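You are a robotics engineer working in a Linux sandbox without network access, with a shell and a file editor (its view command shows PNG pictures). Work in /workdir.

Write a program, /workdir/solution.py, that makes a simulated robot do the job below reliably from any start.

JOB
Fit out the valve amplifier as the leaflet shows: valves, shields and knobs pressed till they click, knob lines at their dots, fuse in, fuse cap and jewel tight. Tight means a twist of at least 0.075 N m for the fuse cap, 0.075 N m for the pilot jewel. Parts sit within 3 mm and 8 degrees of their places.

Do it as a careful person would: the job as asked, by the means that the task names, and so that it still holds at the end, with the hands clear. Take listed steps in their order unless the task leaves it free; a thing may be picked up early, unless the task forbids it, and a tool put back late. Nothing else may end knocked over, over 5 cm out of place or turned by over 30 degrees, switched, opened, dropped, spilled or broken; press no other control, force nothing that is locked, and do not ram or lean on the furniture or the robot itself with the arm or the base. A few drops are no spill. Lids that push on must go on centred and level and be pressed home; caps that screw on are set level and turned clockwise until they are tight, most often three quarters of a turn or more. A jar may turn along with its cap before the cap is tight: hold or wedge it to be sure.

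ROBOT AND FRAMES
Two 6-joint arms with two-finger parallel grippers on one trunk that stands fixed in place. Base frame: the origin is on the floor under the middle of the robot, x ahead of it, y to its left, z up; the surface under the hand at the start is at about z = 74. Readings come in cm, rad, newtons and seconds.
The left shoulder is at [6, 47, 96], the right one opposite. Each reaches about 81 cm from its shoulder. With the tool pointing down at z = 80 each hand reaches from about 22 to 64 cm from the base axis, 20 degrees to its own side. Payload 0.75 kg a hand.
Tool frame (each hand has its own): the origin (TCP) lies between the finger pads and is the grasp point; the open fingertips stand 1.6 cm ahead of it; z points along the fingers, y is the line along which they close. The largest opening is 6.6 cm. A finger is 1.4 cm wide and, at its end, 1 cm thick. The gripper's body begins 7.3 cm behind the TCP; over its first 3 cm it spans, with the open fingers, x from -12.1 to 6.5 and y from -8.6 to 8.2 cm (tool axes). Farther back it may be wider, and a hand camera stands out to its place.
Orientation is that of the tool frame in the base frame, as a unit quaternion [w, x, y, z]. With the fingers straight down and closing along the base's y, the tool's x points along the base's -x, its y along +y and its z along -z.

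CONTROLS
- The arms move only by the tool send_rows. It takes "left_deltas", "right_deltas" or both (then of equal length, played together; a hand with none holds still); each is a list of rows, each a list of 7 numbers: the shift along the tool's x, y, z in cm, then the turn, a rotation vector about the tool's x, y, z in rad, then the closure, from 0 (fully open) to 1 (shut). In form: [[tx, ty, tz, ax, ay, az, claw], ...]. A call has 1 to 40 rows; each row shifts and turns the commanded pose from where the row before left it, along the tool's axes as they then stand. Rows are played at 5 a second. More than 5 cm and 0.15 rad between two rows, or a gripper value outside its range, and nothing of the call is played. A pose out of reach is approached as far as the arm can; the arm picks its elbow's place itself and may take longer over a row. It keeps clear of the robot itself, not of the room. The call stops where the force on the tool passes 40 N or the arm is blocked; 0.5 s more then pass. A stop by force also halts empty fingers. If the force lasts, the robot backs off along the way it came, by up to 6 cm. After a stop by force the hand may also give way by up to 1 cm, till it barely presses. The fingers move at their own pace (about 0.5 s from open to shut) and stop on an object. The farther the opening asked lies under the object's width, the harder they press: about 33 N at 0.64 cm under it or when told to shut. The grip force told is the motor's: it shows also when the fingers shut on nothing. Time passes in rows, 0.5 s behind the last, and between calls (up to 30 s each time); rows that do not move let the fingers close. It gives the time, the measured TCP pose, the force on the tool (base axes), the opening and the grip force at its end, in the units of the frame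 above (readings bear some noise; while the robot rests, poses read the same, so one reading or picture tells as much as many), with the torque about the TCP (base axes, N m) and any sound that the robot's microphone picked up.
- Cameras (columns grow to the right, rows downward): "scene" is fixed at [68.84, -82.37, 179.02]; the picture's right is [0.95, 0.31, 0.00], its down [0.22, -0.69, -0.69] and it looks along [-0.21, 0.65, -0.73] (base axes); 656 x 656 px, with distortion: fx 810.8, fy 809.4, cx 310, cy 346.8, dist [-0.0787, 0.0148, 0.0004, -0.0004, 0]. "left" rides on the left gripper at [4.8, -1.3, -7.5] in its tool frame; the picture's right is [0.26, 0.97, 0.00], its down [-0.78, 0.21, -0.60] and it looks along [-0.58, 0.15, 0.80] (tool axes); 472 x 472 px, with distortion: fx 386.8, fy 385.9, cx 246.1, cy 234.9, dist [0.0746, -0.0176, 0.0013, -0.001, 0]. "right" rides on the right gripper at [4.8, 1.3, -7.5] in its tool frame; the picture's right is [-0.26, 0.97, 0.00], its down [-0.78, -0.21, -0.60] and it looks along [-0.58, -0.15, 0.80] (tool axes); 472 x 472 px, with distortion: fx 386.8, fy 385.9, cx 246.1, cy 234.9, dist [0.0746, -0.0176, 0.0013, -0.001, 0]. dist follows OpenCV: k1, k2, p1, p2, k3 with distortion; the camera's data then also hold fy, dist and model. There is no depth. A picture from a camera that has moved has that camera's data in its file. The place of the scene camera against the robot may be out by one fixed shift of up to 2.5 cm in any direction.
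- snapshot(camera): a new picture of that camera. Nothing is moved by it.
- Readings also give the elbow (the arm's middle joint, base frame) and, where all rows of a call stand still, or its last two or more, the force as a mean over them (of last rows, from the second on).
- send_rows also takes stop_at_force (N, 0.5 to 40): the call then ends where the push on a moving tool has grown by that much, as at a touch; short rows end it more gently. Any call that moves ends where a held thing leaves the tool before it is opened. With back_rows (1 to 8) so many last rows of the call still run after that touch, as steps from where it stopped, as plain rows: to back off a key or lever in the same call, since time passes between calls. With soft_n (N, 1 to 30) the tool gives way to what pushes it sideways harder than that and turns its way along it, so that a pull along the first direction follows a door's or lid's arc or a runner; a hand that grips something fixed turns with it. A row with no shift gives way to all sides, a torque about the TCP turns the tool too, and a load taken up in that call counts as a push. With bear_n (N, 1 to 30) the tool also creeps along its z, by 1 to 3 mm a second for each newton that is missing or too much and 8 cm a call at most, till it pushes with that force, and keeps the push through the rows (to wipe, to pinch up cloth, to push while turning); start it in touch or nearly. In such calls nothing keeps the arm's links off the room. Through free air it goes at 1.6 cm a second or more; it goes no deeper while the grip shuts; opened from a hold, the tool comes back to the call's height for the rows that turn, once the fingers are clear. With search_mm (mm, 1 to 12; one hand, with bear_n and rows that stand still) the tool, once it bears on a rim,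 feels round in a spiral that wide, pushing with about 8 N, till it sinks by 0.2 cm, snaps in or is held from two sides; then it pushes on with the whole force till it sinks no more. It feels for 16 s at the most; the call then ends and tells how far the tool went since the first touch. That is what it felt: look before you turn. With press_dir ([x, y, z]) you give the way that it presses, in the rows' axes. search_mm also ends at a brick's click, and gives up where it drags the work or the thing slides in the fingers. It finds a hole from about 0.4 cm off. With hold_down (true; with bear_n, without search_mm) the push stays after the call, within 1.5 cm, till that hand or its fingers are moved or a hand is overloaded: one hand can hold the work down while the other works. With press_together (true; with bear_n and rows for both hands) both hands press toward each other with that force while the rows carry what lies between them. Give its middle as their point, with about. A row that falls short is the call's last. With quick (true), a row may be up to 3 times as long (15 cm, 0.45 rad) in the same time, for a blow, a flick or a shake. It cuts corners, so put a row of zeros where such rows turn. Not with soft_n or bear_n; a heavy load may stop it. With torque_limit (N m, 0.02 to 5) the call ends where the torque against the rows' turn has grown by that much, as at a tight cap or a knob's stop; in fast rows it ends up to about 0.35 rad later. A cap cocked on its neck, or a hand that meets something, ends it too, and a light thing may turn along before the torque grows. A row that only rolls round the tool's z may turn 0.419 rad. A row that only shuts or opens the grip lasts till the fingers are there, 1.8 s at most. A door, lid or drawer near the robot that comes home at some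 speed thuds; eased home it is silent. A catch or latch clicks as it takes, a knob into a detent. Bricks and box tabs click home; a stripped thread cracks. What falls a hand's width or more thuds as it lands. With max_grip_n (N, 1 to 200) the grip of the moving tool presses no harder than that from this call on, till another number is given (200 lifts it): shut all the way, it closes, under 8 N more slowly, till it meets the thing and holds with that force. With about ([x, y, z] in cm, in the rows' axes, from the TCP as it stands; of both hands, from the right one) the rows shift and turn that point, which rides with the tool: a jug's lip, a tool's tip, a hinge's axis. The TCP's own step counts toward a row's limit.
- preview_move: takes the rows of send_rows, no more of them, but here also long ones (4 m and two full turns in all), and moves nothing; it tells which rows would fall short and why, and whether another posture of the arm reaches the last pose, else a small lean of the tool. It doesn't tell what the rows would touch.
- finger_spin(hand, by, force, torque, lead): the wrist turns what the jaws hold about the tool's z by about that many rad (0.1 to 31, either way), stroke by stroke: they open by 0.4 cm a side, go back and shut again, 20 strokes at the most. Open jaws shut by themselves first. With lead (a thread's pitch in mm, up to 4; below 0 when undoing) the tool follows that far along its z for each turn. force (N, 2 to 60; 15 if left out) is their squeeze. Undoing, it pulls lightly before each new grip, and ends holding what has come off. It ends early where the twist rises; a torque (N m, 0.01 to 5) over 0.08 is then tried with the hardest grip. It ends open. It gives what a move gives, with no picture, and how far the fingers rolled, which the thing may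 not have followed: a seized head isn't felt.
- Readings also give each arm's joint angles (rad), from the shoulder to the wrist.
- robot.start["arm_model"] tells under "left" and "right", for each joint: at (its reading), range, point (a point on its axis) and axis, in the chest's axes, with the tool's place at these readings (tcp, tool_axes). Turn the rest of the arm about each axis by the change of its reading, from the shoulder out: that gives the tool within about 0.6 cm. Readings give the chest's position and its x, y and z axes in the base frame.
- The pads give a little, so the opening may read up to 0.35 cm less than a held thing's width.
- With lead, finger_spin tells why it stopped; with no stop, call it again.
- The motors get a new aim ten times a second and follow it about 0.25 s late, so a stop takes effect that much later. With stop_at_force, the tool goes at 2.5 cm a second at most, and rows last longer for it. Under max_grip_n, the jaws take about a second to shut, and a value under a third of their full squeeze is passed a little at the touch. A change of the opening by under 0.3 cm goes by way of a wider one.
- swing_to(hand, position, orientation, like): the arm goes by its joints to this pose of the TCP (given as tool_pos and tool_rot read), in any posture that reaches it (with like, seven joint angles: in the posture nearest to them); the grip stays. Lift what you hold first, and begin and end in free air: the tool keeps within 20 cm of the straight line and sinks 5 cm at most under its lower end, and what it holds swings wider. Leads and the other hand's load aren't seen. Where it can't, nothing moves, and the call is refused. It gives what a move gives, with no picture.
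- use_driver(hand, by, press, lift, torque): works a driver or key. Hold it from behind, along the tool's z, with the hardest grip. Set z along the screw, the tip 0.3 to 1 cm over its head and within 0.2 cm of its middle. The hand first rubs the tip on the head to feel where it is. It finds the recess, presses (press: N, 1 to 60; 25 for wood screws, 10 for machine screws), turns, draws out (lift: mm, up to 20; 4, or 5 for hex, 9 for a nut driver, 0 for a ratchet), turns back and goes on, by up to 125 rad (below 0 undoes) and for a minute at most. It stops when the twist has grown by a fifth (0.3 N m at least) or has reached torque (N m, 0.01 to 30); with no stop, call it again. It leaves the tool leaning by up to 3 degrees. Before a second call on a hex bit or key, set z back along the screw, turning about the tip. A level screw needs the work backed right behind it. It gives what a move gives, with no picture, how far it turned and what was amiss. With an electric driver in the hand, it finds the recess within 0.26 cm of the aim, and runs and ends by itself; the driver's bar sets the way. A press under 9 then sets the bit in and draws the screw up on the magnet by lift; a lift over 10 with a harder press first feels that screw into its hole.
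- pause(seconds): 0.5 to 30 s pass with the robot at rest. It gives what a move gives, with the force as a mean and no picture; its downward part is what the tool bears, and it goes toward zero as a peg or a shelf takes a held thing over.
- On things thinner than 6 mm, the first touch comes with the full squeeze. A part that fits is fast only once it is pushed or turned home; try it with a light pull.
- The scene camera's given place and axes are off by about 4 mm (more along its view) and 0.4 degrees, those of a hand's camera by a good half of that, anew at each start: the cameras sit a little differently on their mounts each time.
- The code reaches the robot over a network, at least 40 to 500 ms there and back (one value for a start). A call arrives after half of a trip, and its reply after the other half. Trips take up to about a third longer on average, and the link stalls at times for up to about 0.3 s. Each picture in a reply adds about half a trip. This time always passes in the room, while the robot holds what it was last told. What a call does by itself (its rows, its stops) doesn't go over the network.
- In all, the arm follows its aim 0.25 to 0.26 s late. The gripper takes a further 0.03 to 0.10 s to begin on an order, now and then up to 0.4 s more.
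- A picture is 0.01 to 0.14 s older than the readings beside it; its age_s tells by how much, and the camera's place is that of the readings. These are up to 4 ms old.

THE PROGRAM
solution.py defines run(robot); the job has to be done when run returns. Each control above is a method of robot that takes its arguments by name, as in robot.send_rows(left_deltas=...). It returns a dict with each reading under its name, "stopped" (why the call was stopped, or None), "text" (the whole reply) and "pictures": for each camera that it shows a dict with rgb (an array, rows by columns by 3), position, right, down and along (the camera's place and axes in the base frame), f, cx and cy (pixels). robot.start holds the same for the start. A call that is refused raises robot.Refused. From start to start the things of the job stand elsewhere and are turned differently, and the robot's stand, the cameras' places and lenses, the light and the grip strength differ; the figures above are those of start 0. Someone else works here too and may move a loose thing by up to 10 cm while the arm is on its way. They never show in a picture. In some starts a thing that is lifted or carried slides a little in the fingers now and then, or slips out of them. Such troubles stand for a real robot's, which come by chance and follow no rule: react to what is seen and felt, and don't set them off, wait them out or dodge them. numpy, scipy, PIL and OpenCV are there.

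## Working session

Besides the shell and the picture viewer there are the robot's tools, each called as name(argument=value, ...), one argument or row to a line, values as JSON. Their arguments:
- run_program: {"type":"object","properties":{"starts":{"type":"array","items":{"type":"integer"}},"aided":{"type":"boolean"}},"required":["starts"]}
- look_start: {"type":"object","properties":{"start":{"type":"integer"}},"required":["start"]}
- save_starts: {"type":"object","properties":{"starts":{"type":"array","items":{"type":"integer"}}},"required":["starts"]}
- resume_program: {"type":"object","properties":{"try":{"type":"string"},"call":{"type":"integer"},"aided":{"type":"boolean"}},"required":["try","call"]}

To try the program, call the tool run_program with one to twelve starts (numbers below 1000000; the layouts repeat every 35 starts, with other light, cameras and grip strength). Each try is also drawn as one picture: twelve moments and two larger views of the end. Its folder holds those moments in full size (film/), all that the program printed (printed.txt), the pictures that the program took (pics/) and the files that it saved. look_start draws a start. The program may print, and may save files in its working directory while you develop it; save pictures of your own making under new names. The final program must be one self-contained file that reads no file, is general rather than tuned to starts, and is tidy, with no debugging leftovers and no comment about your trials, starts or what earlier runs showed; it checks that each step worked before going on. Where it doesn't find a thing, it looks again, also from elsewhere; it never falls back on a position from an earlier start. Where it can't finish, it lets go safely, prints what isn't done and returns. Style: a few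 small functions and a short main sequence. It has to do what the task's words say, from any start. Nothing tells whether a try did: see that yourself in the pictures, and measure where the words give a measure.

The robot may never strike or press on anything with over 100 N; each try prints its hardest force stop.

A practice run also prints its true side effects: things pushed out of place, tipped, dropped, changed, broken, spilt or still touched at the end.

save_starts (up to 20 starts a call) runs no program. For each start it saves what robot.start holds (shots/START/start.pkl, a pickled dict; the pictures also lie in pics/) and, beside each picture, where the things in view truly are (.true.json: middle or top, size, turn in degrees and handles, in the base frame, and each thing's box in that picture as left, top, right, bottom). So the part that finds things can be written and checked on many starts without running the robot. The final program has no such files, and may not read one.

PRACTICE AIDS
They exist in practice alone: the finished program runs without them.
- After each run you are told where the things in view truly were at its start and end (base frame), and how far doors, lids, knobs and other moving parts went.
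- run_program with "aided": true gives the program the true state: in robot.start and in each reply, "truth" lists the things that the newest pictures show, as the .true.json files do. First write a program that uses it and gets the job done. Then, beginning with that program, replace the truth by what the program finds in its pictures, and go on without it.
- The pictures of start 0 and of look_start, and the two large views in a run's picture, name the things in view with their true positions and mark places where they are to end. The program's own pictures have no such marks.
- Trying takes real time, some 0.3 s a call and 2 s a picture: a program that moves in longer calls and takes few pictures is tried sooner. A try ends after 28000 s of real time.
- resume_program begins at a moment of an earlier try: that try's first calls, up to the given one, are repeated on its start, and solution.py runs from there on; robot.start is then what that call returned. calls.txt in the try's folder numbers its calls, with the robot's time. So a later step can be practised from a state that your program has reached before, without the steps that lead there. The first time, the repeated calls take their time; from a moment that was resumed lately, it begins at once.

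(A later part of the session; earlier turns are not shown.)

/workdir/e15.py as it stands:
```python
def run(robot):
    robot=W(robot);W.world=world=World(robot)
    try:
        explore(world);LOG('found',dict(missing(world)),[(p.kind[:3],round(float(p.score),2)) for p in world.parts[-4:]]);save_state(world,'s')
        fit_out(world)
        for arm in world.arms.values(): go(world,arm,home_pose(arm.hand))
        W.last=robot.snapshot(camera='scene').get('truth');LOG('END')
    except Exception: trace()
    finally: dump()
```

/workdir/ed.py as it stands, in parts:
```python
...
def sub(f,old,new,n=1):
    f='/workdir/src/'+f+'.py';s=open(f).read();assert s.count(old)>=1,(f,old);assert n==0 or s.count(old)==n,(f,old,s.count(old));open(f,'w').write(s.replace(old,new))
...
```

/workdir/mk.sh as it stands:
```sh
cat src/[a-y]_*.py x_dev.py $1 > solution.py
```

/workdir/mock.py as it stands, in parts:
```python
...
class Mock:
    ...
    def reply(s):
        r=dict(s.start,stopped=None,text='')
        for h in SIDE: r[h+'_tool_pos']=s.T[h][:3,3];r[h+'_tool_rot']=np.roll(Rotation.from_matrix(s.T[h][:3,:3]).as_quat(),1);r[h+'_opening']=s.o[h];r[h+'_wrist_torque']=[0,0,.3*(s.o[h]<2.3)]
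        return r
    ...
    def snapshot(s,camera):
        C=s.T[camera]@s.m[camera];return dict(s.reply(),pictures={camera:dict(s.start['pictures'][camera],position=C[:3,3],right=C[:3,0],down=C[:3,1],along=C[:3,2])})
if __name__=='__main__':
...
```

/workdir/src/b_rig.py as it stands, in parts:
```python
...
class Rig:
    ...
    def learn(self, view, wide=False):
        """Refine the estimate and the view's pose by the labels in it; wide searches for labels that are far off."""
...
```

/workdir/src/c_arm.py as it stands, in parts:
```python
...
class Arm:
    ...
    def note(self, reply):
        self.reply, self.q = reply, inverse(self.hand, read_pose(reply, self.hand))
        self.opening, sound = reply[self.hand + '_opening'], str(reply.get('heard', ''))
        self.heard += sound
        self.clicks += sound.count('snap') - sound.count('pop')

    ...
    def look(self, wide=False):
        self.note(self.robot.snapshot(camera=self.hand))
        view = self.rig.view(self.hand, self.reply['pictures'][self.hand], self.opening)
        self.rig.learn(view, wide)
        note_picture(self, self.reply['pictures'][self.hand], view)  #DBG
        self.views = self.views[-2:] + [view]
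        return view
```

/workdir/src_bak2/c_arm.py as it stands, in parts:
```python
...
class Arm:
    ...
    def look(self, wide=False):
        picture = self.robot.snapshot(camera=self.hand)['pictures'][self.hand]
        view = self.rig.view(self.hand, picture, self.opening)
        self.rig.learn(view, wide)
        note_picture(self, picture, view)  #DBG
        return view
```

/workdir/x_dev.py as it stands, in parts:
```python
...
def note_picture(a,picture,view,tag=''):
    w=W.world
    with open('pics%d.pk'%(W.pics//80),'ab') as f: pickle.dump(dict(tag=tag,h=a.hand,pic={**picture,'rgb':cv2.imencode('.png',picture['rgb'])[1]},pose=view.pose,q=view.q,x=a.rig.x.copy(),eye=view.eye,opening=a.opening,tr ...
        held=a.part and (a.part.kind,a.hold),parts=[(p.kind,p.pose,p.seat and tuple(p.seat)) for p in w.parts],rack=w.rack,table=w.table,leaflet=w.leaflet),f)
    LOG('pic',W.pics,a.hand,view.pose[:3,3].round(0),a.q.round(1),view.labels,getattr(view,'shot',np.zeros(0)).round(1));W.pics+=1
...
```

```bash
cd /workdir; python - <<'E'
from ed import *
sub('c_arm','''        self.note(self.robot.snapshot(camera=self.hand))
        view = self.rig.view(self.hand, self.reply['pictures'][self.hand], self.opening)
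        self.rig.learn(view, wide)
        note_picture(self, self.reply['pictures'][self.hand], view)  #DBG
''','''        picture = self.robot.snapshot(camera=self.hand)['pictures'][self.hand]
        view = self.rig.view(self.hand, picture, self.opening)
        self.rig.learn(view, wide)
        note_picture(self, picture, view)  #DBG
''')
E
cat ed.py; sed -i "s/return dict(s.reply(),pictures={camera/return dict(truth=s.start['truth'],pictures={camera/" mock.py; grep -n "def look" -A7 src/c_arm.py; sh mk.sh e15.py
```

```text
import re
def sub(f,old,new,n=1):
    f='/workdir/src/'+f+'.py';s=open(f).read();assert s.count(old)>=1,(f,old);assert n==0 or s.count(old)==n,(f,old,s.count(old));open(f,'w').write(s.replace(old,new))
def redef(f,name,new):
    """replace a top-level function (or a method if name starts with a dot)"""
    f='/workdir/src/'+f+'.py';s=open(f).read();ind='    ' if name[0]=='.' else '';name=name.lstrip('.')
    m=re.search(r'^%sdef %s\(.*?(?=\n\n+%s[^ \n]|\n\n+[^ \n]|\n*\Z)'%(ind,name,ind),s,re.S|re.M);assert m,(f,name)
    open(f,'w').write(s[:m.start()]+new.strip('\n')+s[m.end():])
154:    def look(self, wide=False):
155-        picture = self.robot.snapshot(camera=self.hand)['pictures'][self.hand]
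156-        view = self.rig.view(self.hand, picture, self.opening)
157-        self.rig.learn(view, wide)
158-        note_picture(self, picture, view)  #DBG
159-        self.views = self.views[-2:] + [view]
160-        return view
```

run_program(
  starts=[1,5,14,28],
  aided=true,
)

```text
start 1: the program ran to its end; ended at 1310 s after 715 calls; force stops 0; side effects: none; picture: runs/048_start1/film.png
truly, at the start (base frame, cm): amplifier chassis middle [56.4, -23.4, 79.7], turned -48.0 degrees; glass fuse middle [39.6, -3.1, 76.0], turned -45.0 degrees; rectifier valve middle [59.9, 8.2, 78.6], turned -65.0 degrees; power valve middle [41.8, 23.2, 77.9], turned 86.0 degrees; power valve middle [49.8, 7.1, 78.4], turned -45.0 degrees; preamp valve middle [39.0, 4.2, 77.6], turned -45.0 degrees; valve shield middle [36.6, 15.6, 77.1], turned -166.0 degrees; preamp valve middle [43.0, 0.3, 77.6], turned -45.0 degrees; valve shield middle [46.4, 3.7, 78.7], turned -45.0 degrees; preamp valve middle [47.0, -3.7, 77.6], turned -45.0 degrees; valve shield middle [50.3, -0.3, 78.7], turned -45.0 degrees; pointer knob middle [26.4, -9.4, 75.0], turned 122.0 degrees; pointer knob middle [32.8, -9.9, 76.4], turned -45.0 degrees; pointer knob middle [36.8, -13.9, 76.4], turned -45.0 degrees; pointer knob middle [32.2, -2.5, 76.4], turned -45.0 degrees; pointer knob middle [36.2, -6.5, 76.4], turned -45.0 degrees
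truly, at the end (base frame, cm): amplifier chassis middle [56.4, -23.4, 79.7], turned -48.0 degrees; glass fuse middle [28.3, 2.3, 74.3], turned -103.0 degrees; rectifier valve middle [57.9, -16.3, 84.5], turned -128.0 degrees; power valve middle [61.2, -20.0, 83.8], turned 68.0 degrees; power valve middle [64.4, -23.6, 83.7], turned -18.0 degrees; valve shield middle [53.7, -20.1, 82.9], turned -171.0 degrees; preamp valve middle [63.0, -30.5, 82.7], turned -78.0 degrees; valve shield middle [58.4, -25.3, 82.9], turned -64.0 degrees; preamp valve middle [58.3, -25.3, 82.7], turned -63.0 degrees; valve shield middle [63.1, -30.5, 82.9], turned -52.0 degrees; pointer knob middle [26.4, -9.4, 75.0], turned 122.0 degrees; pointer knob middle [32.8, -10.0, 76.4], turned -45.0 degrees; pointer knob middle [36.7, -14.0, 76.4], turned -45.0 degrees; pointer knob middle [32.2, -2.6, 76.4], turned -45.0 degrees; pointer knob middle [36.2, -6.6, 76.4], turned -45.0 degrees; fuse cap middle [33.0, 5.5, 75.1], turned -172.0 degrees
the hand did not get to its place; trying again
the fuse did not go in; trying again
the fuse is no longer where it was; trying again
no way was found to take the fuse to its seat; trying again
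no way was found to take the fuse to its seat; trying again

start 5: the program ran to its end; ended at 2622 s after 1367 calls; force stops 0; side effects: none; picture: runs/048_start5/film.png
truly, at the start (base frame, cm): amplifier chassis middle [61.0, -13.7, 79.7], turned -47.0 degrees; glass fuse middle [43.1, 7.5, 76.0], turned -45.0 degrees; rectifier valve middle [65.6, 19.3, 75.6], turned -41.0 degrees; power valve middle [53.5, 27.7, 77.9], turned 51.0 degrees; power valve middle [53.3, 17.7, 78.4], turned -45.0 degrees; preamp valve middle [42.6, 14.8, 77.6], turned -45.0 degrees; valve shield middle [42.3, 23.9, 77.1], turned 122.0 degrees; preamp valve middle [46.5, 10.9, 77.6], turned -45.0 degrees; valve shield middle [49.9, 14.3, 78.7], turned -45.0 degrees; preamp valve middle [50.5, 6.9, 77.6], turned -45.0 degrees; valve shield middle [53.9, 10.3, 78.7], turned -45.0 degrees; pointer knob middle [32.4, 4.7, 76.4], turned -45.0 degrees; pointer knob middle [32.9, -4.2, 74.8], turned 168.0 degrees; pointer knob middle [38.9, -7.3, 74.8], turned 176.0 degrees; pointer knob middle [35.8, 8.1, 76.4], turned -45.0 degrees; pointer knob middle [39.7, 4.1, 76.4], turned -45.0 degrees
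truly, at the end (base frame, cm): amplifier chassis middle [60.8, -13.9, 79.7], turned -46.0 degrees; glass fuse middle [55.2, -5.1, 79.9], turned 33.0 degrees; rectifier valve middle [62.0, -6.8, 84.4], turned -137.0 degrees; power valve middle [68.8, -13.9, 83.7], turned 7.0 degrees; power valve middle [65.4, -10.4, 83.7], turned -30.0 degrees; valve shield middle [58.0, -10.7, 82.9], turned 106.0 degrees; valve shield middle [62.9, -15.7, 82.9], turned -120.0 degrees; valve shield middle [67.7, -20.8, 82.9], turned -60.0 degrees; pointer knob middle [61.7, -23.1, 80.7], turned -46.0 degrees; pointer knob middle [58.5, -19.9, 80.7], turned -47.0 degrees; pointer knob middle [64.8, -26.4, 80.7], turned -47.0 degrees; pointer knob middle [52.3, -13.4, 80.7], turned -45.0 degrees; pointer knob middle [55.4, -16.7, 80.7], turned -45.0 degrees; fuse cap middle [52.8, -6.2, 82.1], turned -56.0 degrees; pilot jewel middle [48.8, -9.9, 80.9], turned -32.0 degrees
the cap does not come tight; trying again
the fingers missed the jewel; trying again
the hand did not get to its place; trying again
the hand did not get to its place; trying again
the hand did not get to its place; trying again

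start 14: the program ran to its end; ended at 1501 s after 735 calls; force stops 0; side effects: none; picture: runs/048_start14/film.png
truly, at the start (base frame, cm): amplifier chassis middle [58.1, -23.1, 79.7], turned -48.0 degrees; glass fuse middle [39.6, -3.1, 76.0], turned -45.0 degrees; rectifier valve middle [61.3, 9.0, 75.5], turned -53.0 degrees; power valve middle [42.1, 19.4, 77.9], turned 53.0 degrees; power valve middle [49.8, 7.1, 78.4], turned -45.0 degrees; preamp valve middle [39.0, 4.2, 77.6], turned -45.0 degrees; valve shield middle [36.5, 13.2, 77.1], turned -153.0 degrees; preamp valve middle [43.0, 0.3, 77.6], turned -45.0 degrees; valve shield middle [46.4, 3.7, 78.7], turned -45.0 degrees; preamp valve middle [47.0, -3.7, 77.6], turned -45.0 degrees; valve shield middle [50.3, -0.3, 78.7], turned -45.0 degrees; pointer knob middle [23.5, -8.2, 75.0], turned 106.0 degrees; pointer knob middle [31.1, -14.8, 75.0], turned -35.0 degrees; pointer knob middle [41.0, -19.2, 74.8], turned -92.0 degrees; pointer knob middle [32.2, -2.5, 76.4], turned -45.0 degrees; pointer knob middle [36.2, -6.5, 76.4], turned -45.0 degrees
truly, at the end (base frame, cm): amplifier chassis middle [58.1, -23.1, 79.7], turned -48.0 degrees; glass fuse middle [27.9, 2.0, 74.3], turned -106.0 degrees; rectifier valve middle [59.4, -16.3, 84.5], turned 117.0 degrees; power valve middle [62.8, -19.7, 83.7], turned -8.0 degrees; power valve middle [66.1, -23.3, 83.7], turned -32.0 degrees; valve shield middle [55.4, -19.9, 82.9], turned 168.0 degrees; valve shield middle [60.1, -25.0, 82.9], turned -64.0 degrees; valve shield middle [64.8, -30.2, 82.9], turned -49.0 degrees; pointer knob middle [23.5, -8.2, 75.0], turned 106.0 degrees; pointer knob middle [31.1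, -14.8, 75.0], turned -35.0 degrees; pointer knob middle [41.0, -19.2, 74.8], turned -92.0 degrees; pointer knob middle [32.2, -2.7, 76.4], turned -45.0 degrees; pointer knob middle [36.2, -6.7, 76.4], turned -45.0 degrees; fuse cap middle [32.6, 7.4, 75.1], turned -134.0 degrees; pilot jewel middle [40.1, -10.6, 76.6], turned -45.0 degrees; valve rack middle [41.3, -1.6, 74.8], turned -45.0 degrees
the fuse did not go in; trying again
the fuse is no longer where it was; trying again
the fingers missed the fuse; trying again
the fingers missed the fuse; trying again

start 28: the program ran to its end; ended at 3347 s after 1749 calls; force stops 1, the hardest at 40 N; side effects: none; picture: runs/048_start28/film.png
truly, at the start (base frame, cm): amplifier chassis middle [63.0, -16.6, 79.7], turned -50.0 degrees; glass fuse middle [46.7, 4.0, 76.0], turned -45.0 degrees; rectifier valve middle [73.7, 11.9, 78.6], turned 19.0 degrees; power valve middle [54.9, 25.5, 77.9], turned 104.0 degrees; power valve middle [56.9, 14.1, 78.4], turned -45.0 degrees; preamp valve middle [46.1, 11.3, 77.6], turned -45.0 degrees; valve shield middle [42.7, 20.4, 77.1], turned -175.0 degrees; preamp valve middle [50.1, 7.4, 77.6], turned -45.0 degrees; valve shield middle [53.5, 10.7, 78.7], turned -45.0 degrees; preamp valve middle [54.0, 3.4, 77.6], turned -45.0 degrees; valve shield middle [57.4, 6.8, 78.7], turned -45.0 degrees; pointer knob middle [29.4, 4.0, 74.8], turned -73.0 degrees; pointer knob middle [34.2, -3.6, 74.8], turned -80.0 degrees; pointer knob middle [38.6, -8.2, 74.8], turned 158.0 degrees; pointer knob middle [36.0, 11.4, 74.8], turned -147.0 degrees; pointer knob middle [43.3, 0.6, 76.4], turned -45.0 degrees
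truly, at the end (base frame, cm): amplifier chassis middle [62.9, -16.7, 79.7], turned -50.0 degrees; glass fuse middle [57.8, -8.4, 79.9], turned 55.0 degrees; rectifier valve middle [64.6, -9.8, 84.4], turned 89.0 degrees; power valve middle [67.8, -13.6, 83.7], turned 21.0 degrees; power valve middle [70.9, -17.2, 83.7], turned -67.0 degrees; valve shield middle [60.4, -13.3, 82.9], turned 147.0 degrees; valve shield middle [64.9, -18.7, 82.9], turned -94.0 degrees; preamp valve middle [69.4, -24.0, 82.7], turned -53.0 degrees; valve shield middle [69.4, -24.1, 82.9], turned -79.0 degrees; pointer knob middle [66.1, -29.4, 80.7], turned -50.0 degrees; pointer knob middle [60.3, -22.6, 80.7], turned -51.0 degrees; pointer knob middle [54.5, -15.7, 80.7], turned -52.0 degrees; pointer knob middle [57.4, -19.1, 80.7], turned -50.0 degrees; pointer knob middle [63.2, -26.0, 80.7], turned -49.0 degrees; fuse cap middle [55.5, -8.5, 82.1], turned -51.0 degrees; pilot jewel middle [51.3, -11.9, 80.9], turned -19.0 degrees
```

```bash
cd /workdir; python lg.py 048 all | cut -c1-900
```

```text
## 048_start1 715 calls 97 s
 | charge left [0 -14 -2 -2 -2 0] | charge right [1 -6 -5 -2 -2 1] | found {} [('pow', 0.39), ('rec', 0.34), ('kno', 0.28), ('kno', 0.33)]
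0 rectifier@57 | 6.3 l30/7.6>r15/6.3 | locate 0.20 0.3 e2,1,0 t0/0 | locate 0.22 0.2 e2,1,0 t0/0 | S.27 lead 0.00 [-1 0 0] e1,1,1 t0/0 | down [2 -18 -2] lean 0 | H.37/0.37 [0 0 0] e-1,1,2 t1/1 L7 | H.36/0.36 [0 0 0] e0,0,2 t1/1 L0 | 3.2 r15/6.3 | locate 0.25 0.0 e0,-1,1 t0/0 | locate 0.28 0.1 e1,1,1 t0/0 | S.37 lead 0.00 [0 0 0] e1,1,2 t0/0 | H.38/0.35 [0 2 -1] e-1,0,0 t1/0 L0 | H.39/0.39 [0 0 0] e0,0,0 t0/2 L0 | p0 1,1,1 snap
1 power@135 | 6.3 l0/4.2>r30/4.2 | locate 0.41 0.2 e2,2,1 t0/0 | S.30 lead 0.00 [0 0 0] e2,2,1 t0/0 | down [-16 2 -2] lean 0 | H.37/0.36 [-1 1 -1] e1,3,1 t1/0 L4 | H.36/0.36 [0 0 0] e1,2,1 t0/1 L0 | 3.8 r30/4.2 | locate 0.35 0.2 e1,-1,0 t0/0 | S.40 lead 0.00 [0 1 -1] e1,0,-1 t0/0 | H.42/0.42 [-2 -1 -1] e0,0,1 t0/0 L0 | H.43/0.42 [0 0 0] e0,0,1 t0/1 L0 | p0 0,0,2 snap
2 power@202 | 4.5 r38/6.2 | rack 4 0.87 0.63 0.0 -0.15 -0.02 | locate 0.53 0.2 e0,-1,0 t0/0 | S.38 lead 0.00 [0 1 -1] e0,0,-1 t0/0 | H.31/0.30 [-1 -1 1] e0,-1,0 t1/1 L0 | H.33/0.33 [0 0 -1] e0,-1,1 t1/1 L0 | p0 0,1,1 snap
3 preamp@240 | 3.0 r15/3.0 | locate 0.50 0.3 e1,0,1 t0/0 | S.40 lead 0.00 [0 0 0] e1,0,1 t0/0 | H.55/0.55 [0 0 1] e1,0,2 t1/0 L2 | H.57/0.55 [0 0 0] e0,1,2 t0/1 L0 | p0 0,0,2 snap
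4 preamp@276 | 2.9 r8/3.9 | rack 6 1.48 1.24 0.15 -0.15 0.02 | locate 0.41 0.2 e2,0,1 t0/0 | S.27 lead 0.00 [0 1 0] e1,1,1 t0/0 | TROUBLE the hand did not get to its place | 2.9 r8/3.9 | locate 0.53 0.1 e2,-1,1 t0/0 | S.28 lead 0.00 [0 1 0] e2,0,1 t0/0 | H.50/0.49 [0 0 0] e0,0,2 t1/1 L3 | H.54/0.54 [0 0 0] e1,0,1 t0/1 L3 | p0 -1,-1,2 snap
5 preamp@328 | 2.9 r8/3.0 | locate 0.52 0.1 e1,-1,1 t0/0 | S.36 lead 0.00 [0 1 0] e2,0,1 t0/0 | H.52/0.52 [0 0 0] e0,0,1 t1/1 L0 | H.56/0.54 [0 0 0] e0,0,1 t0/0 L0 | p0 0,-1,2 snap
6 shield@362 | 5.5 r38/3.4 | locate 0.40 0.2 e1,0,-2 t0/0 | S.43 lead 0.06 [-1 -1 0] e0,-1,-2 t0/0 | H.41/0.37 [-3 0 1] e0,-1,1 t1/0 L0 | H.42/0.40 [0 0 0] e0,-1,0 t0/0 L0 | p0 -1,-1,1 snap
7 shield@403 | 4.3 r22/3.4 | locate 0.33 0.1 e1,-1,-2 t0/0 | S.34 lead 0.00 [3 2 0] e4,2,-2 t0/0 | H.38/0.38 [1 -2 2] e1,0,1 t2/0 L0 | H.40/0.38 [0 0 0] e0,0,1 t1/1 L0 | p0 2,1,0 snap
8 shield@447 | 4.3 r22/3.4 | locate 0.27 0.1 e2,-1,-1 t0/0 | S.33 lead 0.00 [0 1 1] e2,0,0 t0/0 | H.39/0.38 [1 -2 3] e-2,-1,2 t3/0 L0 | H.40/0.39 [0 0 0] e-1,-1,1 t1/2 L0 | p0 1,0,9  | p1 1,0,9  | p2 2,1,9  | p3 0,0,9  | p4 0,0,8  | p5 0,1,8  | p6 -2,-1,1 snap
9 fuse@553 | 4.2 r0/2.6 | locate 0.55 0.1 e1,0,-1 t0/0 | S.42 lead 0.00 [0 1 1] e1,1,0 t0/0 | H.54/0.54 [0 -1 1] e1,1,1 t1/0 L3 | H.58/0.57 [1 0 -2] e0,0,1 t2/1 L3 | p0 0,0,-3  | H.52/0.24 [2 1 -20] e0,2,-1 t20/1 L0 | H.34/0.34 [0 1 -1] e0,0,-1 t1/21 L2 | H.41/0.41 [-3 0 0] e-1,4,-2 t0/21 L0 | p0 4,-5,-2  | H.44/0.00 [1 0 17] e0,-1,0 t17/22 L0 | H.52/0.52 [0 0 1] e0,0,0 t1/5 L5 | H.53/0.52 [1 -2 -1] e0,0,1 t0/4 L3 | p0 -1,-1,-3  | H.23/0.12 [7 -1 -17] e1,-4,4 t17/2 L2 | TROUBLE the fuse did not go in | down [-13 -7 -2] lean 0 | H.24/0.24 [0 0 0] e-1,-3,3 t1/19 L0 | H.36/0.31 [-7 11 0] e-1,-1,-11 t0/19 L0 | down [-13 -7 -2] lean 0 | H.50/0.47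 [0 0 0] e0,-1,-10 t0/19 L0 | H.48/0.46 [-1 1 0] e0,-1,-11 t0/19 L0 | 4.2 r-8/2.6 | locate 0.22 1.1 e-4,1,12 t0/90 | locate 0.18 0.6 e-12,-1,12 t0/90 | TROUBLE the fuse GONE | searched {} 'fuse', (0.24), 'e2,3,0 t90/90' | locate 0.29 0.3 e2,0,-1 t90/9
## 048_start14 735 calls 102 s
 | charge left [0 -11 -4 -2 1 -2] | charge right [0 -6 -6 0 0 0] | found {} [('kno', 0.43), ('kno', 0.38), ('rec', 0.36), ('kno', 0.28)]
0 rectifier@51 | 13.5 l-90/3.9L>r-45/3.9 | locate 0.35 0.1 e3,1,-1 t90/91 | S.42 lead 0.00 [0 0 1] e2,1,0 t90/91 | down [-23 4 0] lean 0 | H.21/0.13 [2 -2 19] e-4,7,1 t70/82 L0 | down [-23 4 0] lean 0 | H.23/0.23 [0 0 0] e-4,6,1 t90/101 L0 | H.23/0.23 [0 0 0] e-4,6,0 t90/101 L0 | 5.7 r-45/3.9 | locate 0.41 0.4 e4,3,1 t90/91 | S.44 lead 0.00 [2 2 -1] e6,5,1 t90/91 | H.39/0.20 [-1 -1 -2] e-1,0,2 t2/2 L5 | H.39/0.38 [0 0 0] e0,-1,1 t0/1 L2 | p0 1,-4,2 snap
1 power@129 | 10.7 r60/6.2 | 6.4 l0/6.2>r30/4.2 | locate 0.44 0.1 e2,2,1 t0/0 | S.35 lead 0.00 [0 0 0] e2,2,2 t0/0 | down [-21 0 -2] lean 0 | H.31/0.31 [0 0 0] e3,4,1 t0/1 L5 | H.31/0.31 [-1 1 0] e2,4,1 t0/1 L0 | 3.9 r30/4.2 | locate 0.44 0.2 e4,3,1 t0/0 | S.34 lead 0.00 [2 2 0] e5,5,2 t0/0 | H.32/0.32 [0 0 0] e0,1,2 t0/0 L0 | H.32/0.32 [0 0 -1] e1,0,2 t1/1 L0 | p0 0,-1,3 snap
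2 power@200 | 4.6 r38/6.2 | locate 0.52 0.1 e3,1,1 t0/0 | S.39 lead 0.00 [1 0 0] e4,1,1 t0/0 | H.23/0.23 [0 0 1] e0,-1,0 t1/2 L0 | H.28/0.25 [1 -1 -7] e1,1,1 t7/2 L0 | H.32/0.32 [0 0 1] e1,0,1 t0/6 L0 | H.32/0.32 [0 0 -1] e0,0,0 t1/6 L0 | p0 1,1,11  | p1 1,-1,11  | p2 0,-1,11  | p3 0,0,11  | p4 0,1,11  | p5 -1,-1,11  | p6 0,1,11  | p7 -3,-3,1 snap
3 preamp@326 | 3.0 r15/3.0 | locate 0.50 0.2 e3,3,1 t0/0 | S.39 lead 0.00 [1 0 0] e4,3,2 t0/0 | H.43/0.43 [1 -1 0] e-1,0,2 t1/0 L3 | H.50/0.50 [-1 1 1] e0,1,1 t1/0 L0 | p0 0,0,2 snap
4 preamp@361 | 2.8 r8/3.0 | locate 0.48 0.1 e2,1,1 t0/0 | S.28 lead 0.00 [1 0 0] e3,1,1 t0/0 | H.28/0.17 [2 -2 0] e-2,-2,4 t1/1 L2 | H.39/0.39 [-1 1 0] e0,0,2 t0/0 L2 | p0 -1,0,3 snap
5 preamp@394 | 2.9 r15/3.0 | locate 0.49 0.2 e3,2,1 t0/0 | S.29 lead 0.00 [1 0 0] e3,2,1 t0/0 | H.47/0.47 [0 -1 -1] e0,-1,2 t0/0 L0 | H.51/0.51 [0 1 1] e0,-1,1 t1/1 L3 | p0 -1,0,1 snap
6 shield@426 | 4.7 r30/3.4 | locate 0.40 0.2 e4,1,0 t0/0 | S.41 lead 0.00 [1 0 1] e5,1,1 t0/0 | H.38/0.25 [-1 1 1] e0,1,0 t1/1 L0 | H.41/0.41 [0 0 1] e1,1,0 t0/1 L0 | p0 0,0,0 snap
7 shield@464 | 4.4 r22/3.4 | rack 3 0.77 0.54 0.0 -0.15 0.0 | locate 0.37 0.2 e3,1,0 t0/0 | S.36 lead 0.00 [3 1 -1] e6,2,-1 t0/0 | H.38/0.38 [0 -2 1] e1,1,1 t1/0 L0 | H.40/0.40 [0 0 0] e1,1,0 t0/1 L0 | p0 1,1,0 snap
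8 shield@502 | 4.2 r22/3.4 | locate 0.39 0.2 e3,0,1 t0/0 | S.37 lead 0.00 [0 0 1] e2,1,2 t0/0 | H.44/0.44 [1 0 3] e-2,-1,2 t3/0 L0 | H.45/0.45 [0 0 0] e-2,-2,1 t0/2 L0 | p0 -1,-1,9  | p1 2,1,8  | p2 1,1,1 snap
9 fuse@563 | 4.2 r0/2.6 | locate 0.51 0.1 e2,2,1 t0/0 | S.32 lead 0.00 [1 0 0] e3,2,0 t0/0 | H.46/0.34 [4 12 -22] e0,-4,-11 t22/0 L4 | H.34/0.32 [2 -4 0] e-1,-7,-5 t0/22 L2 | H.48/0.32 [-5 2 0] e-2,-2,-9 t1/22 L0 | p0 0,0,8  | H.51/0.51 [0 0 -1] e-3,-3,-9 t0/23 L2 | H.49/0.49 [0 -1 0] e-3,-2,-8 t0/23 L0 | p0 -1,1,10  | H.47/0.47 [0 -1 0] e0,-3,-7 t0/23 L2 | H.35/0.35 [1 -1 -1] e0,-2,-6 t1/23 L0 | p0 -1,-1,11  | TROUBLE the fuse did not go in | down [-13 -7 -2] lean 0 | H.38/0.38 [0 -1 0] e-5,-1,-6 t0/23 L0 | H.38/0.31 [1 -2 -1] e-5,0,-3 t1/23 L0 | 4.2 r0/2.6 | locate 0.18 0.3 e-9,5,13 t0/90 | locate 0.16 0.4 e-10,5,14 t0/90 | TROUBLE the fuse GONE | searched {} 'fuse', (0.22), | 4.2 r0/2.6 | locate 0.20 1.0 | locate 0.26 0.1 | S.35 lead 0.00 [-3 -4 -1] | TROUBLE the fingers missed the fuse | 4.2 r0/2.6 | locate 0.28 0.1 | S.34 lead 0.00 [0 0 0] | TROUBLE the fingers missed the fuse | 4.3
## 048_start28 1749 calls 145 s
 | charge left [0 -11 -3 0 0 0] | charge right [0 -8 -5 -2 1 0] | found {} [('kno', 0.28), ('kno', 0.43), ('pre', 0.26), ('rec', 0.23)]
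0 rectifier@58 | 12.6 l60/7.6L>r-45/6.3 | locate 0.30 0.1 e0,0,0 t0/0 | S.32 lead 0.00 [-2 2 1] e-1,1,1 t0/0 | down [-24 1 0] lean 0 | H.37/0.37 [-2 0 0] e-2,-1,1 t90/89 L0 | H.36/0.36 [0 0 0] e-2,0,0 t91/89 L0 | 5.5 r-45/6.3 | locate 0.34 0.3 e0,0,1 t90/91 | S.26 lead 0.00 [-1 -1 3] e-1,-1,3 t90/91 | H.26/0.26 [1 0 -2] e1,1,3 t1/2 L4 | H.26/0.26 [0 0 0] e1,1,3 t1/1 L3 | p0 -1,-2,3 snap
1 power@125 | 7.6 l8/6.2>r45/4.2 | locate 0.31 0.1 e-1,-1,3 t0/0 | S.29 lead 0.00 [1 1 0] e0,0,3 t0/0 | down [-20 -2 -2] lean 0 | H.28/0.28 [1 0 -1] e0,-2,1 t1/0 L2 | H.28/0.28 [0 0 -1] e0,-1,1 t1/0 L0 | 5.1 r45/4.2 | locate 0.36 0.2 e1,1,1 t0/0 | S.32 lead 0.00 [-2 0 2] e-1,0,3 t0/0 | H.28/0.27 [1 2 -1] e-1,1,1 t1/1 L0 | H.32/0.32 [0 0 -1] e-1,1,1 t1/1 L0 | p0 0,-2,2 snap
2 power@191 | 8.1 l15/6.2>r45/6.2 | locate 0.42 0.1 e-1,0,3 t0/0 | S.29 lead 0.00 [0 0 0] e-1,1,3 t0/0 | down [-20 -2 -2] lean 0 | H.36/0.36 [0 0 0] e0,-2,3 t0/0 L6 | H.37/0.37 [0 0 0] e0,-2,2 t0/0 L5 | 5.4 r45/6.2 | locate 0.32 0.5 e2,3,0 t0/0 | S.30 lead 0.00 [-1 -2 2] e1,1,2 t0/0 | H.25/0.25 [-2 -2 -1] e-1,1,1 t1/1 L0 | H.28/0.27 [1 -1 0] e0,-1,1 t0/1 L0 | p0 -2,-3,1 snap
3 preamp@259 | 4.3 r38/3.9 | rack 4 0.80 0.44 0.15 0.3 0.0 | locate 0.33 0.1 e0,1,1 t0/0 | S.34 lead 0.00 [0 1 0] e0,2,1 t0/0 | H.37/0.35 [-1 -2 1] e1,0,1 t1/1 L0 | H.38/0.38 [1 -1 -1] e-1,-1,1 t1/1 L2 | p0 -1,0,1 snap
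4 preamp@297 | 4.0 r38/3.0 | rack 6 1.16 0.60 -0.15 -0.3 0.0 | locate 0.30 0.4 e0,1,0 t0/0 | S.32 lead 0.00 [2 2 0] e2,3,0 t0/0 | H.32/0.25 [0 -3 0] e0,0,1 t0/1 L0 | H.34/0.34 [0 0 -1] e0,-1,0 t1/0 L0 | p0 0,-1,0 snap
5 preamp@337 | 4.1 r38/3.9 | locate 0.29 0.2 e0,1,2 t0/0 | S.25 lead 0.00 [-1 0 -1] e-1,1,1 t0/0 | H.30/0.28 [0 -1 -1] e0,0,1 t1/0 L0 | H.37/0.36 [0 -1 -1] e-1,-1,0 t1/2 L0 | p0 -1,-1,1 snap
6 shield@379 | 6.8 l0/3.4>r22/3.4 | locate 0.42 0.1 e-1,-1,2 t0/0 | S.21 lead 0.00 [1 0 -2] e0,-2,0 t0/0 | down [-7 -9 0] lean 0 | H.24/0.24 [1 -2 -1] e-1,-1,1 t1/0 L8 | H.27/0.26 [0 0 0] e-2,-1,1 t0/1 L0 | 4.3 r22/3.4 | locate 0.31 0.1 e0,1,1 t0/0 | S.32 lead 0.00 [1 1 -1] e1,2,0 t0/0 | H.29/0.25 [0 -3 1] e0,1,1 t2/0 L0 | H.31/0.31 [0 0 0] e0,0,1 t0/1 L0 | p0 -1,-1,1 snap
7 shield@448 | 8.7 r52/5.3 | 7.2 l8/3.4>r22/3.4 | rack 2 0.53 0.19 -0.3 -0.3 0.0 | locate 0.31 0.5 e-1,-2,0 t0/0 | S.26 lead 0.00 [1 0 -1] e0,-2,-1 t0/0 | down [-7 -9 0] lean 0 | H.28/0.26 [3 -3 -1] e-2,-1,0 t1/1 L9 | H.30/0.30 [0 0 0] e-1,0,1 t0/1 L0 | 4.6 r22/3.4 | locate 0.31 0.1 e0,0,0 t0/0 | S.33 lead 0.00 [1 2 -1] e1,2,0 t0/0 | H.33/0.32 [1 -3 1] e0,1,0 t1/0 L0 | H.37/0.36 [0 0 0] e1,1,0 t1/1 L0 | p0 0,1,8  | p1 1,0,0 snap
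8 shield@528 | 8.6 r52/5.3 | 7.7 l22/5.3>r30/3.4 | locate 0.30 0.1 e1,0,1 t0/0 | S.28 lead 0.00 [-2 1 1] e-1,1,2 t0/0 | down [-7 -9 0] lean 0 | H.28/0.25 [-2 1 1] e-1,-1,0 t1/1 L5 | H.28/0.28 [0 0 0] e-1,-2,0 t0/1 L6 | 4.9 r30/3.4 | locate 0.22 0.1 e0,1,1 t0/0 | locate 0.26 0.2 e0,0,2 t0/0 | S.30 lead 0.00 [0 1 0] e0,1,1 t0/0 | H.32/0.31 [0 -1 1] e1,0,0 t2/0 L0 | H.35/0.35 [0 0 0] e0,0,0 t0/1 L0 | p0 1,1,8  | p1 1,1,8  | p2 1,0,0 snap
9 fuse@632 | 4.6 r22/2.6 | locate 0.36 0.2 e1,0,1 t0/0 | S.38 lead 0.00 [0 1 -1] e0,2,0 t0/0 | H.40/0.40 [-1 0 1] e1,2,-1 t1/1 L0 | H.44/0.44 [0 -1 0] e0,2,0 t0/1 L0 | p0 1,1,-2  | H.50/0.21 [5 3 -48] e-1,3,-6 t49/2 L2 | H.30/0.30 [0 0 -1] e0,3,-7 t1/47 L0 | H.39/0.39 [0 1 -2] e0,3,-7 t2/47 L0 | p0 0,0,1  | H.20/0.20 [0 1 0] e0,3,-8 t1/50 L0
10 cap@696 | 6.7 r38/1.2 | locate 0.53 0.3 e-2,2,0 t0/0 | S.47 lead 0.00 [2 0 1] e0,3,1 t0/0 | H.37/0.34 [-3 1 1] L0 | H.31/0.31 [0 0 0] L0 | p0 1,1,7  | p1 0,0,7  | p2 1,0,7  | p3 0,0,7  | p4 -1,-1,7  | p5 -1,1,7  | p6 -1,-1,7  | p7 0,-1,7  | p8 0,1,7  | p9 2,-1,7  | p10 0,1,7  | p11 -2,-2,7  | p12 0,-2,7  | p13 -1,1,7  | p14 1,0,7  | p15 1,1,7  | p16 4,-2,7  | p17 3,0,7  | H.33/0.33 [0 0 0] L0 | H.26/0.26 [0 0 0] L0 | p0 0,1,7  | p1 1,0,8  | p2 1,0,7  | p3 -1,0,8  | p4 0,-1,8  | p5 -2,1,8  | p6 -2,0,7  | p7 0,2,7  | p8 0,-2,8  | p9 0,1,7  | p10 -2,-2,8  | p11 2,0,8  | p12 -2,-2,8  | p13 -1,-2,7  | p14 3,-2,8  | p15 0,-1,8  | p16 4,0,8  | p17 1,1,6  | H.28/0.28 [0 0 0] L0 | H.21/0.20 [2 -2 -1] L0 | p0 1,1,9  | p1 0,0,6  | pull 0.02 | take right 22 y90 2 [0 0 0] | twists 0.1 59:10/0/0 59:0/1/1 59:3/1/0 59:7/1/0 59:3/1/0 59:7/1/-1 59:-5/1/0 59:2/1/-1 59:2/1/0 59:0/1/0 59:3/1/-1 59:5/1/0 5
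11 jewel@1239 | 3.8 r8/0.9 | locate 0.33 0.2 | S.18 lead 0.00 [-1 0 -1] | H.24/0.24 [-1 0 0] L2 | H.27/0.27 [0 0 0] L2 | p0 1,1,3  | pull 0.02 | take right 0 y90 4 [-1 0 0] | STOP12r force | charge right [-3 -42 6 -1 -1 4] | twists 0.7 60:6/1/0 59:0/1/-1 59:10/2/1 59:3/1/0 60:16/0/0 59:3/1/0 59:1/1/-1 59:4/2/1 59:8/1/1 59:-1/0/0 60:8/4/-3 58:23/3/-3 59:0/3/-3 59:8/3/-2 59:3/3/-2 59:8/2/2 59:11/4/-4 29:11/1/-1 29:5/6/6 28:32/4/-3 29:3X/4/0 27:31/2/2 | chassis [-0.1 -1 0.3]
12 knob@1438 | 3.0 r8/1.1 | locate 0.38 0.1 e1,3,2 t0/0 | S.35 lead 0.00 [-1 -1 0] e0,2,2 t0/0 | H.33/0.33 [0 0 -3] e0,2,1 t2/0 L3 | line 0 1.51 | H.37/0.37 [0 -1 -1] e0,2,2 t1/3 L3 | line 0 1.60 | p0 0,0,2 snap | dot -2 0.80 0.43 7 true -2
13 knob@1478 | 4.1 r22/1.1 | locate 0.45 0.3 e2,3,1 t0/0 | S.37 lead 0.00 [1 -2 0] e3,1,1 t0/0 | H.34/0.34 [1 -1 -2] e-1,0,1 t2/0 L5 | line 0 0.62 | H.39/0.39 [0 0 0] e-1,0,0 t0/2 L3 | line 0 0.65 | p0 0,0,0 snap | dot -45 0.91 0.40 13 true -45 | take right 7 y30 7 [0 0 0] | again 0.0 snappopsnap | twists 21:-4/0/-1 22:3/2/-1 snappopsnap | dot -8 0.90 0.41 12 true -8 | take right 7 y30 8 [0 0 0] | twists 8:-8/2/1 snap | dot 0 0.85 0.39 13 true 0
14 knob@1562 | 3.1 r8/1.1 | locate 0.38 0.1 e1,2,2 t0/0 | S.32 lead 0.00 [0 0 -1] e0,2,1 t0/0 | H.35/0.35 [0 -1 3] e-1,1,0 t3/0 L5 | line 1 0.95 | H.36/0.36 [0 0 0] e-1,1,0 t0/3 L3 | line 0 0.97 | p0 2,1,10  | p1 0,0,0 snap | dot -1 0.81 0.41 9 true -1
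15 knob@1607 | 3.6 r15/1.1 | locate 0.33 0.2 e1,2,1 t0/0 | S.25 lead 0.00 [-1 0 1] e0,2,2 t0/0 | H.33/0.30 [-1 1 3] e0,1,0 t2/1 L3 | line -1 0.86 | H.35/0.35 [0 0 0] e-1,2,0 t0/3 L2 | line 0 0.88 | p0 2,0,8  | p1 -1,0,-1 snap | dot 2 0.73 0.38 7 true 1
16 knob@1656 | 15.5 l-128/1.1L>r-45/1.1 | locate 0.70 0.1 e1,1,1 t180/180 | S.41 lead 0.00 [2 1 0] e3,3,1 t180/180 | down [-6 -5 1] lean 0 | H.35/0.35 [-1 2 0] e0,0,-1 t91/90 L0 | line 38 0.00 | H.35/0.35 [0 0 0] e-1,0,-2 t89/89 L0 | line 34 0.00 | 7.1 r-45/1.1 | 7.1 r-45/1.1 | locate 0.23 0.3 e2,2,2 t90/87 | locate 0.24 0.3 e2,2,2 t90/87 | S.30 lead 0.00 [-1 0 1] e1,2,2 t90/87 | H.33/0.33 [-1 0 -1] e0,0,-1 t1/3 L4 | line -134 0.92 | H.38/0.35 [2 -4 5] e0,0,2 t5/3 L0 | line 0 0.92 | H.42/0.42 [0 0 0] e-1,0,3 t0/2 L0 | line 0 0.82 | p0 2,1,12  | p1 0,0,3 snap | dot 0 0.80 0.43 5 true 0 | END
## 048_start5 1367 calls 128 s
 | charge left [1 -9 -5 -3 3 1] | charge right [1 -13 -1 -3 -1 1] | found {} [('pow', 0.42), ('pow', 0.35), ('pre', 0.29), ('rec', 0.38)]
0 rectifier@52 | 13.3 l-98/3.9L>r-38/7.6 | locate 0.35 0.1 e-1,0,0 t90/92 | S.39 lead 0.00 [0 1 0] e-1,1,1 t90/92 | down [-24 4 0] lean 0 | H.29/0.29 [-1 0 1] e-1,-1,1 t88/91 L0 | H.30/0.28 [2 -1 -1] e-1,-1,3 t91/93 L0 | 7.6 r-38/7.6 | 7.6 r-38/7.6 | locate 0.37 0.6 e-1,0,-1 t90/92 | S.32 lead 0.00 [2 0 0] e1,0,-1 t90/92 | H.31/0.31 [0 -2 -1] e-2,0,1 t1/1 L6 | H.32/0.32 [1 0 0] e-1,0,2 t0/0 L4 | p0 -2,-1,2 snap
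1 power@126 | 7.5 l0/6.2>r45/4.2 | locate 0.41 0.1 e-2,-1,2 t0/0 | S.31 lead 0.00 [0 0 0] e-2,-1,3 t0/0 | down [-12 -1 -2] lean 0 | H.35/0.34 [0 2 -1] e0,-3,0 t1/0 L0 | H.34/0.34 [0 0 0] e0,-3,1 t0/0 L0 | 5.0 r45/4.2 | locate 0.36 0.1 e-2,-2,2 t0/0 | S.33 lead 0.00 [0 -1 -1] e-2,-2,1 t0/0 | H.35/0.35 [-1 0 -1] e0,0,2 t1/0 L0 | H.35/0.34 [0 0 0] e-1,0,2 t0/1 L0 | p0 -1,-2,2 snap
2 power@194 | 7.9 l8/6.2>r45/6.2 | locate 0.40 0.1 e-2,-1,3 t0/0 | S.32 lead 0.00 [0 0 -1] e-2,-1,2 t0/0 | down [-12 -1 -2] lean 0 | H.37/0.37 [0 -1 -1] e0,-3,1 t1/0 L0 | H.38/0.37 [0 0 0] e0,-3,1 t1/0 L0 | 5.4 r45/6.2 | locate 0.35 0.1 e-2,-1,0 t0/0 | S.38 lead 0.00 [1 -1 0] e-1,-2,1 t0/0 | H.36/0.34 [0 -2 -5] e-1,-1,1 t5/1 L0 | H.38/0.37 [0 0 1] e0,-1,1 t1/5 L0 | p0 -2,-2,1 snap
3 preamp@265 | 5.0 r45/3.9 | locate 0.31 0.1 e-1,0,0 t0/0 | S.46 lead 0.00 [1 -1 0] e0,0,0 t0/0 | H.40/0.37 [0 -2 -1] e0,-1,1 t2/1 L0 | H.40/0.40 [0 0 0] e0,-1,1 t1/1 L0 | p0 -1,-1,1 snap
4 preamp@306 | 4.1 r38/3.0 | rack 6 1.38 1.08 -0.15 -0.15 0.0 | locate 0.33 0.2 e-1,0,0 t0/0 | S.34 lead 0.00 [1 0 -1] e0,0,-1 t0/0 | H.42/0.42 [-1 -3 -1] e0,-1,1 t1/0 L0 | H.41/0.41 [0 0 0] e0,0,1 t0/1 L2 | p0 -1,-1,1 snap
5 preamp@347 | 4.0 r38/3.0 | rack 5 1.00 0.76 -0.15 -0.15 0.0 | locate 0.34 0.3 e-1,0,1 t0/0 | S.33 lead 0.00 [2 0 -2] e1,-1,-1 t0/0 | H.39/0.37 [0 -2 -1] e0,-1,1 t1/0 L0 | H.41/0.41 [0 0 0] e0,0,0 t0/1 L0 | p0 -1,0,0 snap
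6 shield@387 | 6.7 l0/3.4>r22/3.4 | locate 0.41 0.1 e-2,-1,1 t0/0 | S.25 lead 0.00 [1 -1 -2] e-1,-2,-1 t0/0 | down [3 -4 0] lean 0 | H.27/0.24 [2 -2 0] e-1,-1,1 t0/0 L5 | H.27/0.27 [0 0 0] e-1,-1,1 t0/1 L0 | 4.2 r22/3.4 | rack 5 0.93 0.74 0.0 -0.15 0.0 | locate 0.33 0.1 e-2,-1,1 t0/0 | S.32 lead 0.00 [0 -1 0] e-2,-2,1 t0/0 | H.41/0.36 [-2 3 2] e0,0,1 t2/0 L0 | H.42/0.42 [0 0 0] e0,0,0 t0/1 L0 | p0 1,0,0 snap
7 shield@451 | 8.6 r52/5.3 | 6.9 l0/4.4>r22/3.4 | locate 0.28 0.2 e-2,-1,0 t0/0 | S.25 lead 0.00 [1 -1 -1] e-1,-2,-1 t0/0 | down [-11 -9 -2] lean 0 | H.30/0.30 [2 -2 -1] e-2,-2,0 t1/0 L6 | H.29/0.29 [0 0 0] e-1,-2,1 t0/0 L0 | 4.4 r22/3.4 | locate 0.36 0.1 e-2,-1,0 t0/0 | S.26 lead 0.00 [1 0 0] e-1,-1,1 t0/0 | H.42/0.42 [-1 1 1] e0,0,0 t2/0 L0 | H.41/0.41 [0 0 0] e0,0,1 t0/1 L0 | p0 -1,0,0 snap
8 shield@515 | 8.2 r-45/5.3 | 7.4 l15/5.3>r30/3.4 | locate 0.29 0.2 e-1,-1,1 t0/0 | S.27 lead 0.00 [1 -1 -2] e-1,-2,-1 t0/0 | down [7 0 0] lean 0 | H.30/0.30 [0 -1 2] e-1,-2,-1 t2/0 L4 | H.31/0.31 [0 0 0] e-1,-2,0 t0/2 L2 | 4.7 r30/3.4 | locate 0.34 0.0 e-2,-1,0 t0/0 | S.31 lead 0.00 [0 -1 1] e-2,-2,1 t0/0 | H.41/0.41 [0 1 1] e0,-1,1 t1/0 L0 | H.42/0.41 [0 0 0] e0,0,1 t0/1 L0 | p0 1,0,9  | p1 1,0,8  | p2 -1,0,1 snap
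9 fuse@604 | 4.5 r22/2.6 | locate 0.45 0.1 e-1,0,0 t0/0 | S.43 lead 0.00 [1 -1 0] e0,0,0 t0/0 | H.55/0.54 [0 0 1] e0,0,0 t1/0 L0 | H.60/0.58 [0 -1 -1] e0,-1,1 t1/1 L0 | p0 3,2,18  | p1 1,1,-1  | H.47/0.25 [5 4 -46] e0,1,-5 t47/1 L0 | H.41/0.30 [-3 8 -1] e-2,1,-14 t2/46 L0 | H.41/0.41 [0 0 0] e-2,1,-14 t0/47 L2 | H.25/0.25 [1 0 -2] e-2,1,-13 t2/48 L0 | p0 0,1,-3  | H.49/0.49 [-2 -1 -1] e-2,3,-13 t1/50 L0
10 cap@676 | 3.9 r30/1.2 | locate 0.51 0.2 | S.52 lead 0.00 [2 2 -2] | H.44/0.44 [0 -2 -1] L0 | H.48/0.45 [0 -1 4] L0 | p0 -1,1,9  | p1 0,0,5  | pull 0.03 | take right 22 y90 2 [1 0 0] | twists 0.1 59:16/1/-1 59:-1/2/-1 59:11/1/-1 59:3/1/-1 59:12/1/-1 59:8/1/-1 59:14/0/0 59:6/1/0 59:13/1/0 59:12/1/0 59:8/1/-1 59:9/1/0 59:8/1/-1 59:5/0/-1 59:1/0/0 59:8/1/0 59:21/1/-1 28:27/1/0 | TROUBLE the cap does not come tight | take right 22 y90 2 [0 0 0] | twists 0.0 58:13/1/-2 58:24/1/-1 59:40/1/-1 59:21/0/-1 58:40/1/-1 58:15/1/-1 28:28/0/-0
11 jewel@866 | 4.3 r8/0.9 | locate 0.38 0.3 | S.19 lead 0.00 [1 0 -1] | H.30/0.30 [-1 0 0] L2 | H.29/0.29 [0 0 0] L2 | p0 0,1,3  | pull 0.04 | take right 0 y90 4 [0 -1 0] | twists 24.8 59:-2/0/0 59:1/1/0 60:1/1/0 59:-3/1/-1 59:9/1/0 59:7/1/-1 60:2/1/-1 58:20/3/-4 60:3/1/-1 58:26/4/-4 59:0/1/-1 59:9/3/1 59:2/1/1 59:11/3/-2 59:2/4/-2 59:6/2/-2 60:8/8/8 29:20/1/-1 29:10/1/0 30:-5X/5/6 | TROUBLE the fingers missed the jewel | chassis [-0.3 -2.3 1 ] | take right 0 y90 5 [0 -1 0] | TROUBLE the hand did not get to its place | take right 0 y90 5 [1 -1 0] | TROUBLE the hand did not get to its place | take right 0 y90 4 [1 -1 0] | TROUBLE the hand did not get to its place | take right 0 y90 5 [0 0 0] | STOP11r held thing | charge right [-4 -41 12 -2 -9 -1] | twists 0.0 28:20/2/2 28:-1X/11/7 28:13/1/1 28:16/1/1 28:16/1/1 29:11/1/0 28:17/1/-2 28:8/1/1 28:17/1/0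 29:15/1/-1 29:19/1/-1
12 knob@1181 | 3.5 r15/1.1 | rack 3 0.78 0.53 -0.15 -0.15 0.0 | locate 0.42 0.3 e6,7,1 t0/0 | S.32 lead 0.00 [0 -1 0] e6,6,1 t0/0 | H.39/0.39 [-1 0 3] e-1,5,1 t3/0 L5 | line 0 1.01 | H.41/0.41 [0 0 0] e-1,4,1 t0/4 L4 | line 0 1.14 | p0 0,0,0 snap | dot 0 1.08 0.47 8 true 1
13 knob@1219 | 3.2 r8/1.1 | locate 0.43 0.1 e6,6,1 t0/0 | S.27 lead 0.00 [0 -1 0] e6,5,1 t0/0 | H.34/0.34 [1 0 3] e-1,4,0 t3/1 L6 | line 0 1.16 | H.38/0.38 [0 0 1] e-1,3,1 t0/3 L4 | line 0 1.24 | p0 0,0,1 snap | dot 1 1.03 0.48 8 true 1
14 knob@1252 | 3.2 r8/1.1 | rack 2 0.46 0.29 -0.3 -0.15 -0.04 | locate 0.51 0.1 e4,8,1 t0/0 | S.45 lead 0.00 [2 2 0] e6,9,1 t0/0 | H.37/0.37 [0 0 -3] e-1,2,0 t3/0 L4 | line 1 1.63 | H.38/0.38 [0 0 0] e-1,3,1 t0/3 L3 | line 0 1.61 | p0 0,0,0 snap | dot -1 1.31 0.48 8 true -1
15 knob@1291 | 3.4 r8/1.1 | locate 0.42 0.0 e6,7,1 t0/0 | S.31 lead 0.00 [1 0 -1] e8,7,0 t0/0 | H.35/0.34 [0 -1 4] e-1,2,0 t4/0 L3 | line -1 1.13 | H.38/0.38 [0 0 0] e-1,2,0 t0/4 L3 | line 0 1.22 | p0 0,0,0 snap | dot 0 0.89 0.47 7 true 0
16 knob@1325 | 4.7 r15/1.1 | locate 0.48 0.1 e3,6,0 t0/0 | S.49 lead 0.00 [1 2 1] e5,8,2 t0/0 | H.40/0.40 [-1 1 -2] e-1,2,0 t2/0 L0 | line 1 1.46 | H.41/0.41 [0 0 -1] e0,2,1 t1/2 L0 | line 0 1.47 | p0 1,1,0 snap | dot 0 1.13 0.47 4 true -1 | END
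```

```bash
cd /workdir; for d in runs/048*; do echo $d; ls -l --time-style=full-iso $d | awk '{print $7,$9,$5}' | sort | sed -n '2p;4p;8p;$p'; done; for d in runs/036*; do echo $d $(stat -c %y $d/start.pkl $d/s3.ck $d/log.txt 2>/dev/null| cut -c12-19) $(tail -1 $d/calls.txt); done; df -h /workdir | tail -1
```

```text
runs/048_start1
00:00:00.000000000 calls.txt 15645
18:11:20.197430117 solution.py 100869
18:20:15.401571926 s1.ck 25095
18:40:45.453516686 film 4096
runs/048_start14
00:00:00.000000000 calls.txt 16154
18:11:20.073234218 solution.py 100869
18:20:53.913570196 s1.ck 26755
18:43:38.413508918 film 4096
runs/048_start28
00:00:00.000000000 calls.txt 40182
18:11:19.890528689 solution.py 100869
18:17:33.322554184 s0.ck 18990
19:22:13.193404964 film 4096
runs/048_start5
00:00:00.000000000 calls.txt 30978
18:11:20.027749587 solution.py 100869
18:19:51.014283878 s1.ck 24930
19:05:27.161450144 film 4096
runs/036_start1 15:20:53 15:35:05 15:58:06 1237 2132.1 s snapshot
runs/036_start11 15:21:09 15:32:30 16:02:29 1475 2692.8 s snapshot
runs/036_start14 15:21:23 15:35:56 16:04:44 1440 2582.6 s snapshot
runs/036_start16 15:20:53 15:34:33 16:02:57 1428 2439.0 s send_rows
runs/036_start20 15:21:23 15:35:19 16:16:06 1962 2985.4 s snapshot
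runs/036_start24 15:21:09 15:36:02 16:17:53 1987 3718.3 s snapshot
runs/036_start28 15:20:53 15:38:50 16:21:00 1987 3414.4 s snapshot
runs/036_start29 15:21:09 15:37:00 16:07:30 1763 2842.1 s snapshot
runs/036_start33 15:21:24 15:35:00 15:59:37 1193 2223.0 s snapshot
runs/036_start4 15:21:08 15:45:00 15:46:29 509 1166.7 s snapshot
runs/036_start5 15:21:23 15:34:00 15:50:58 853 1468.2 s snapshot
runs/036_start7 15:20:53 15:30:16 117 272.3 s snapshot
/dev/vda        252G  3.4G   78G   5% /
```

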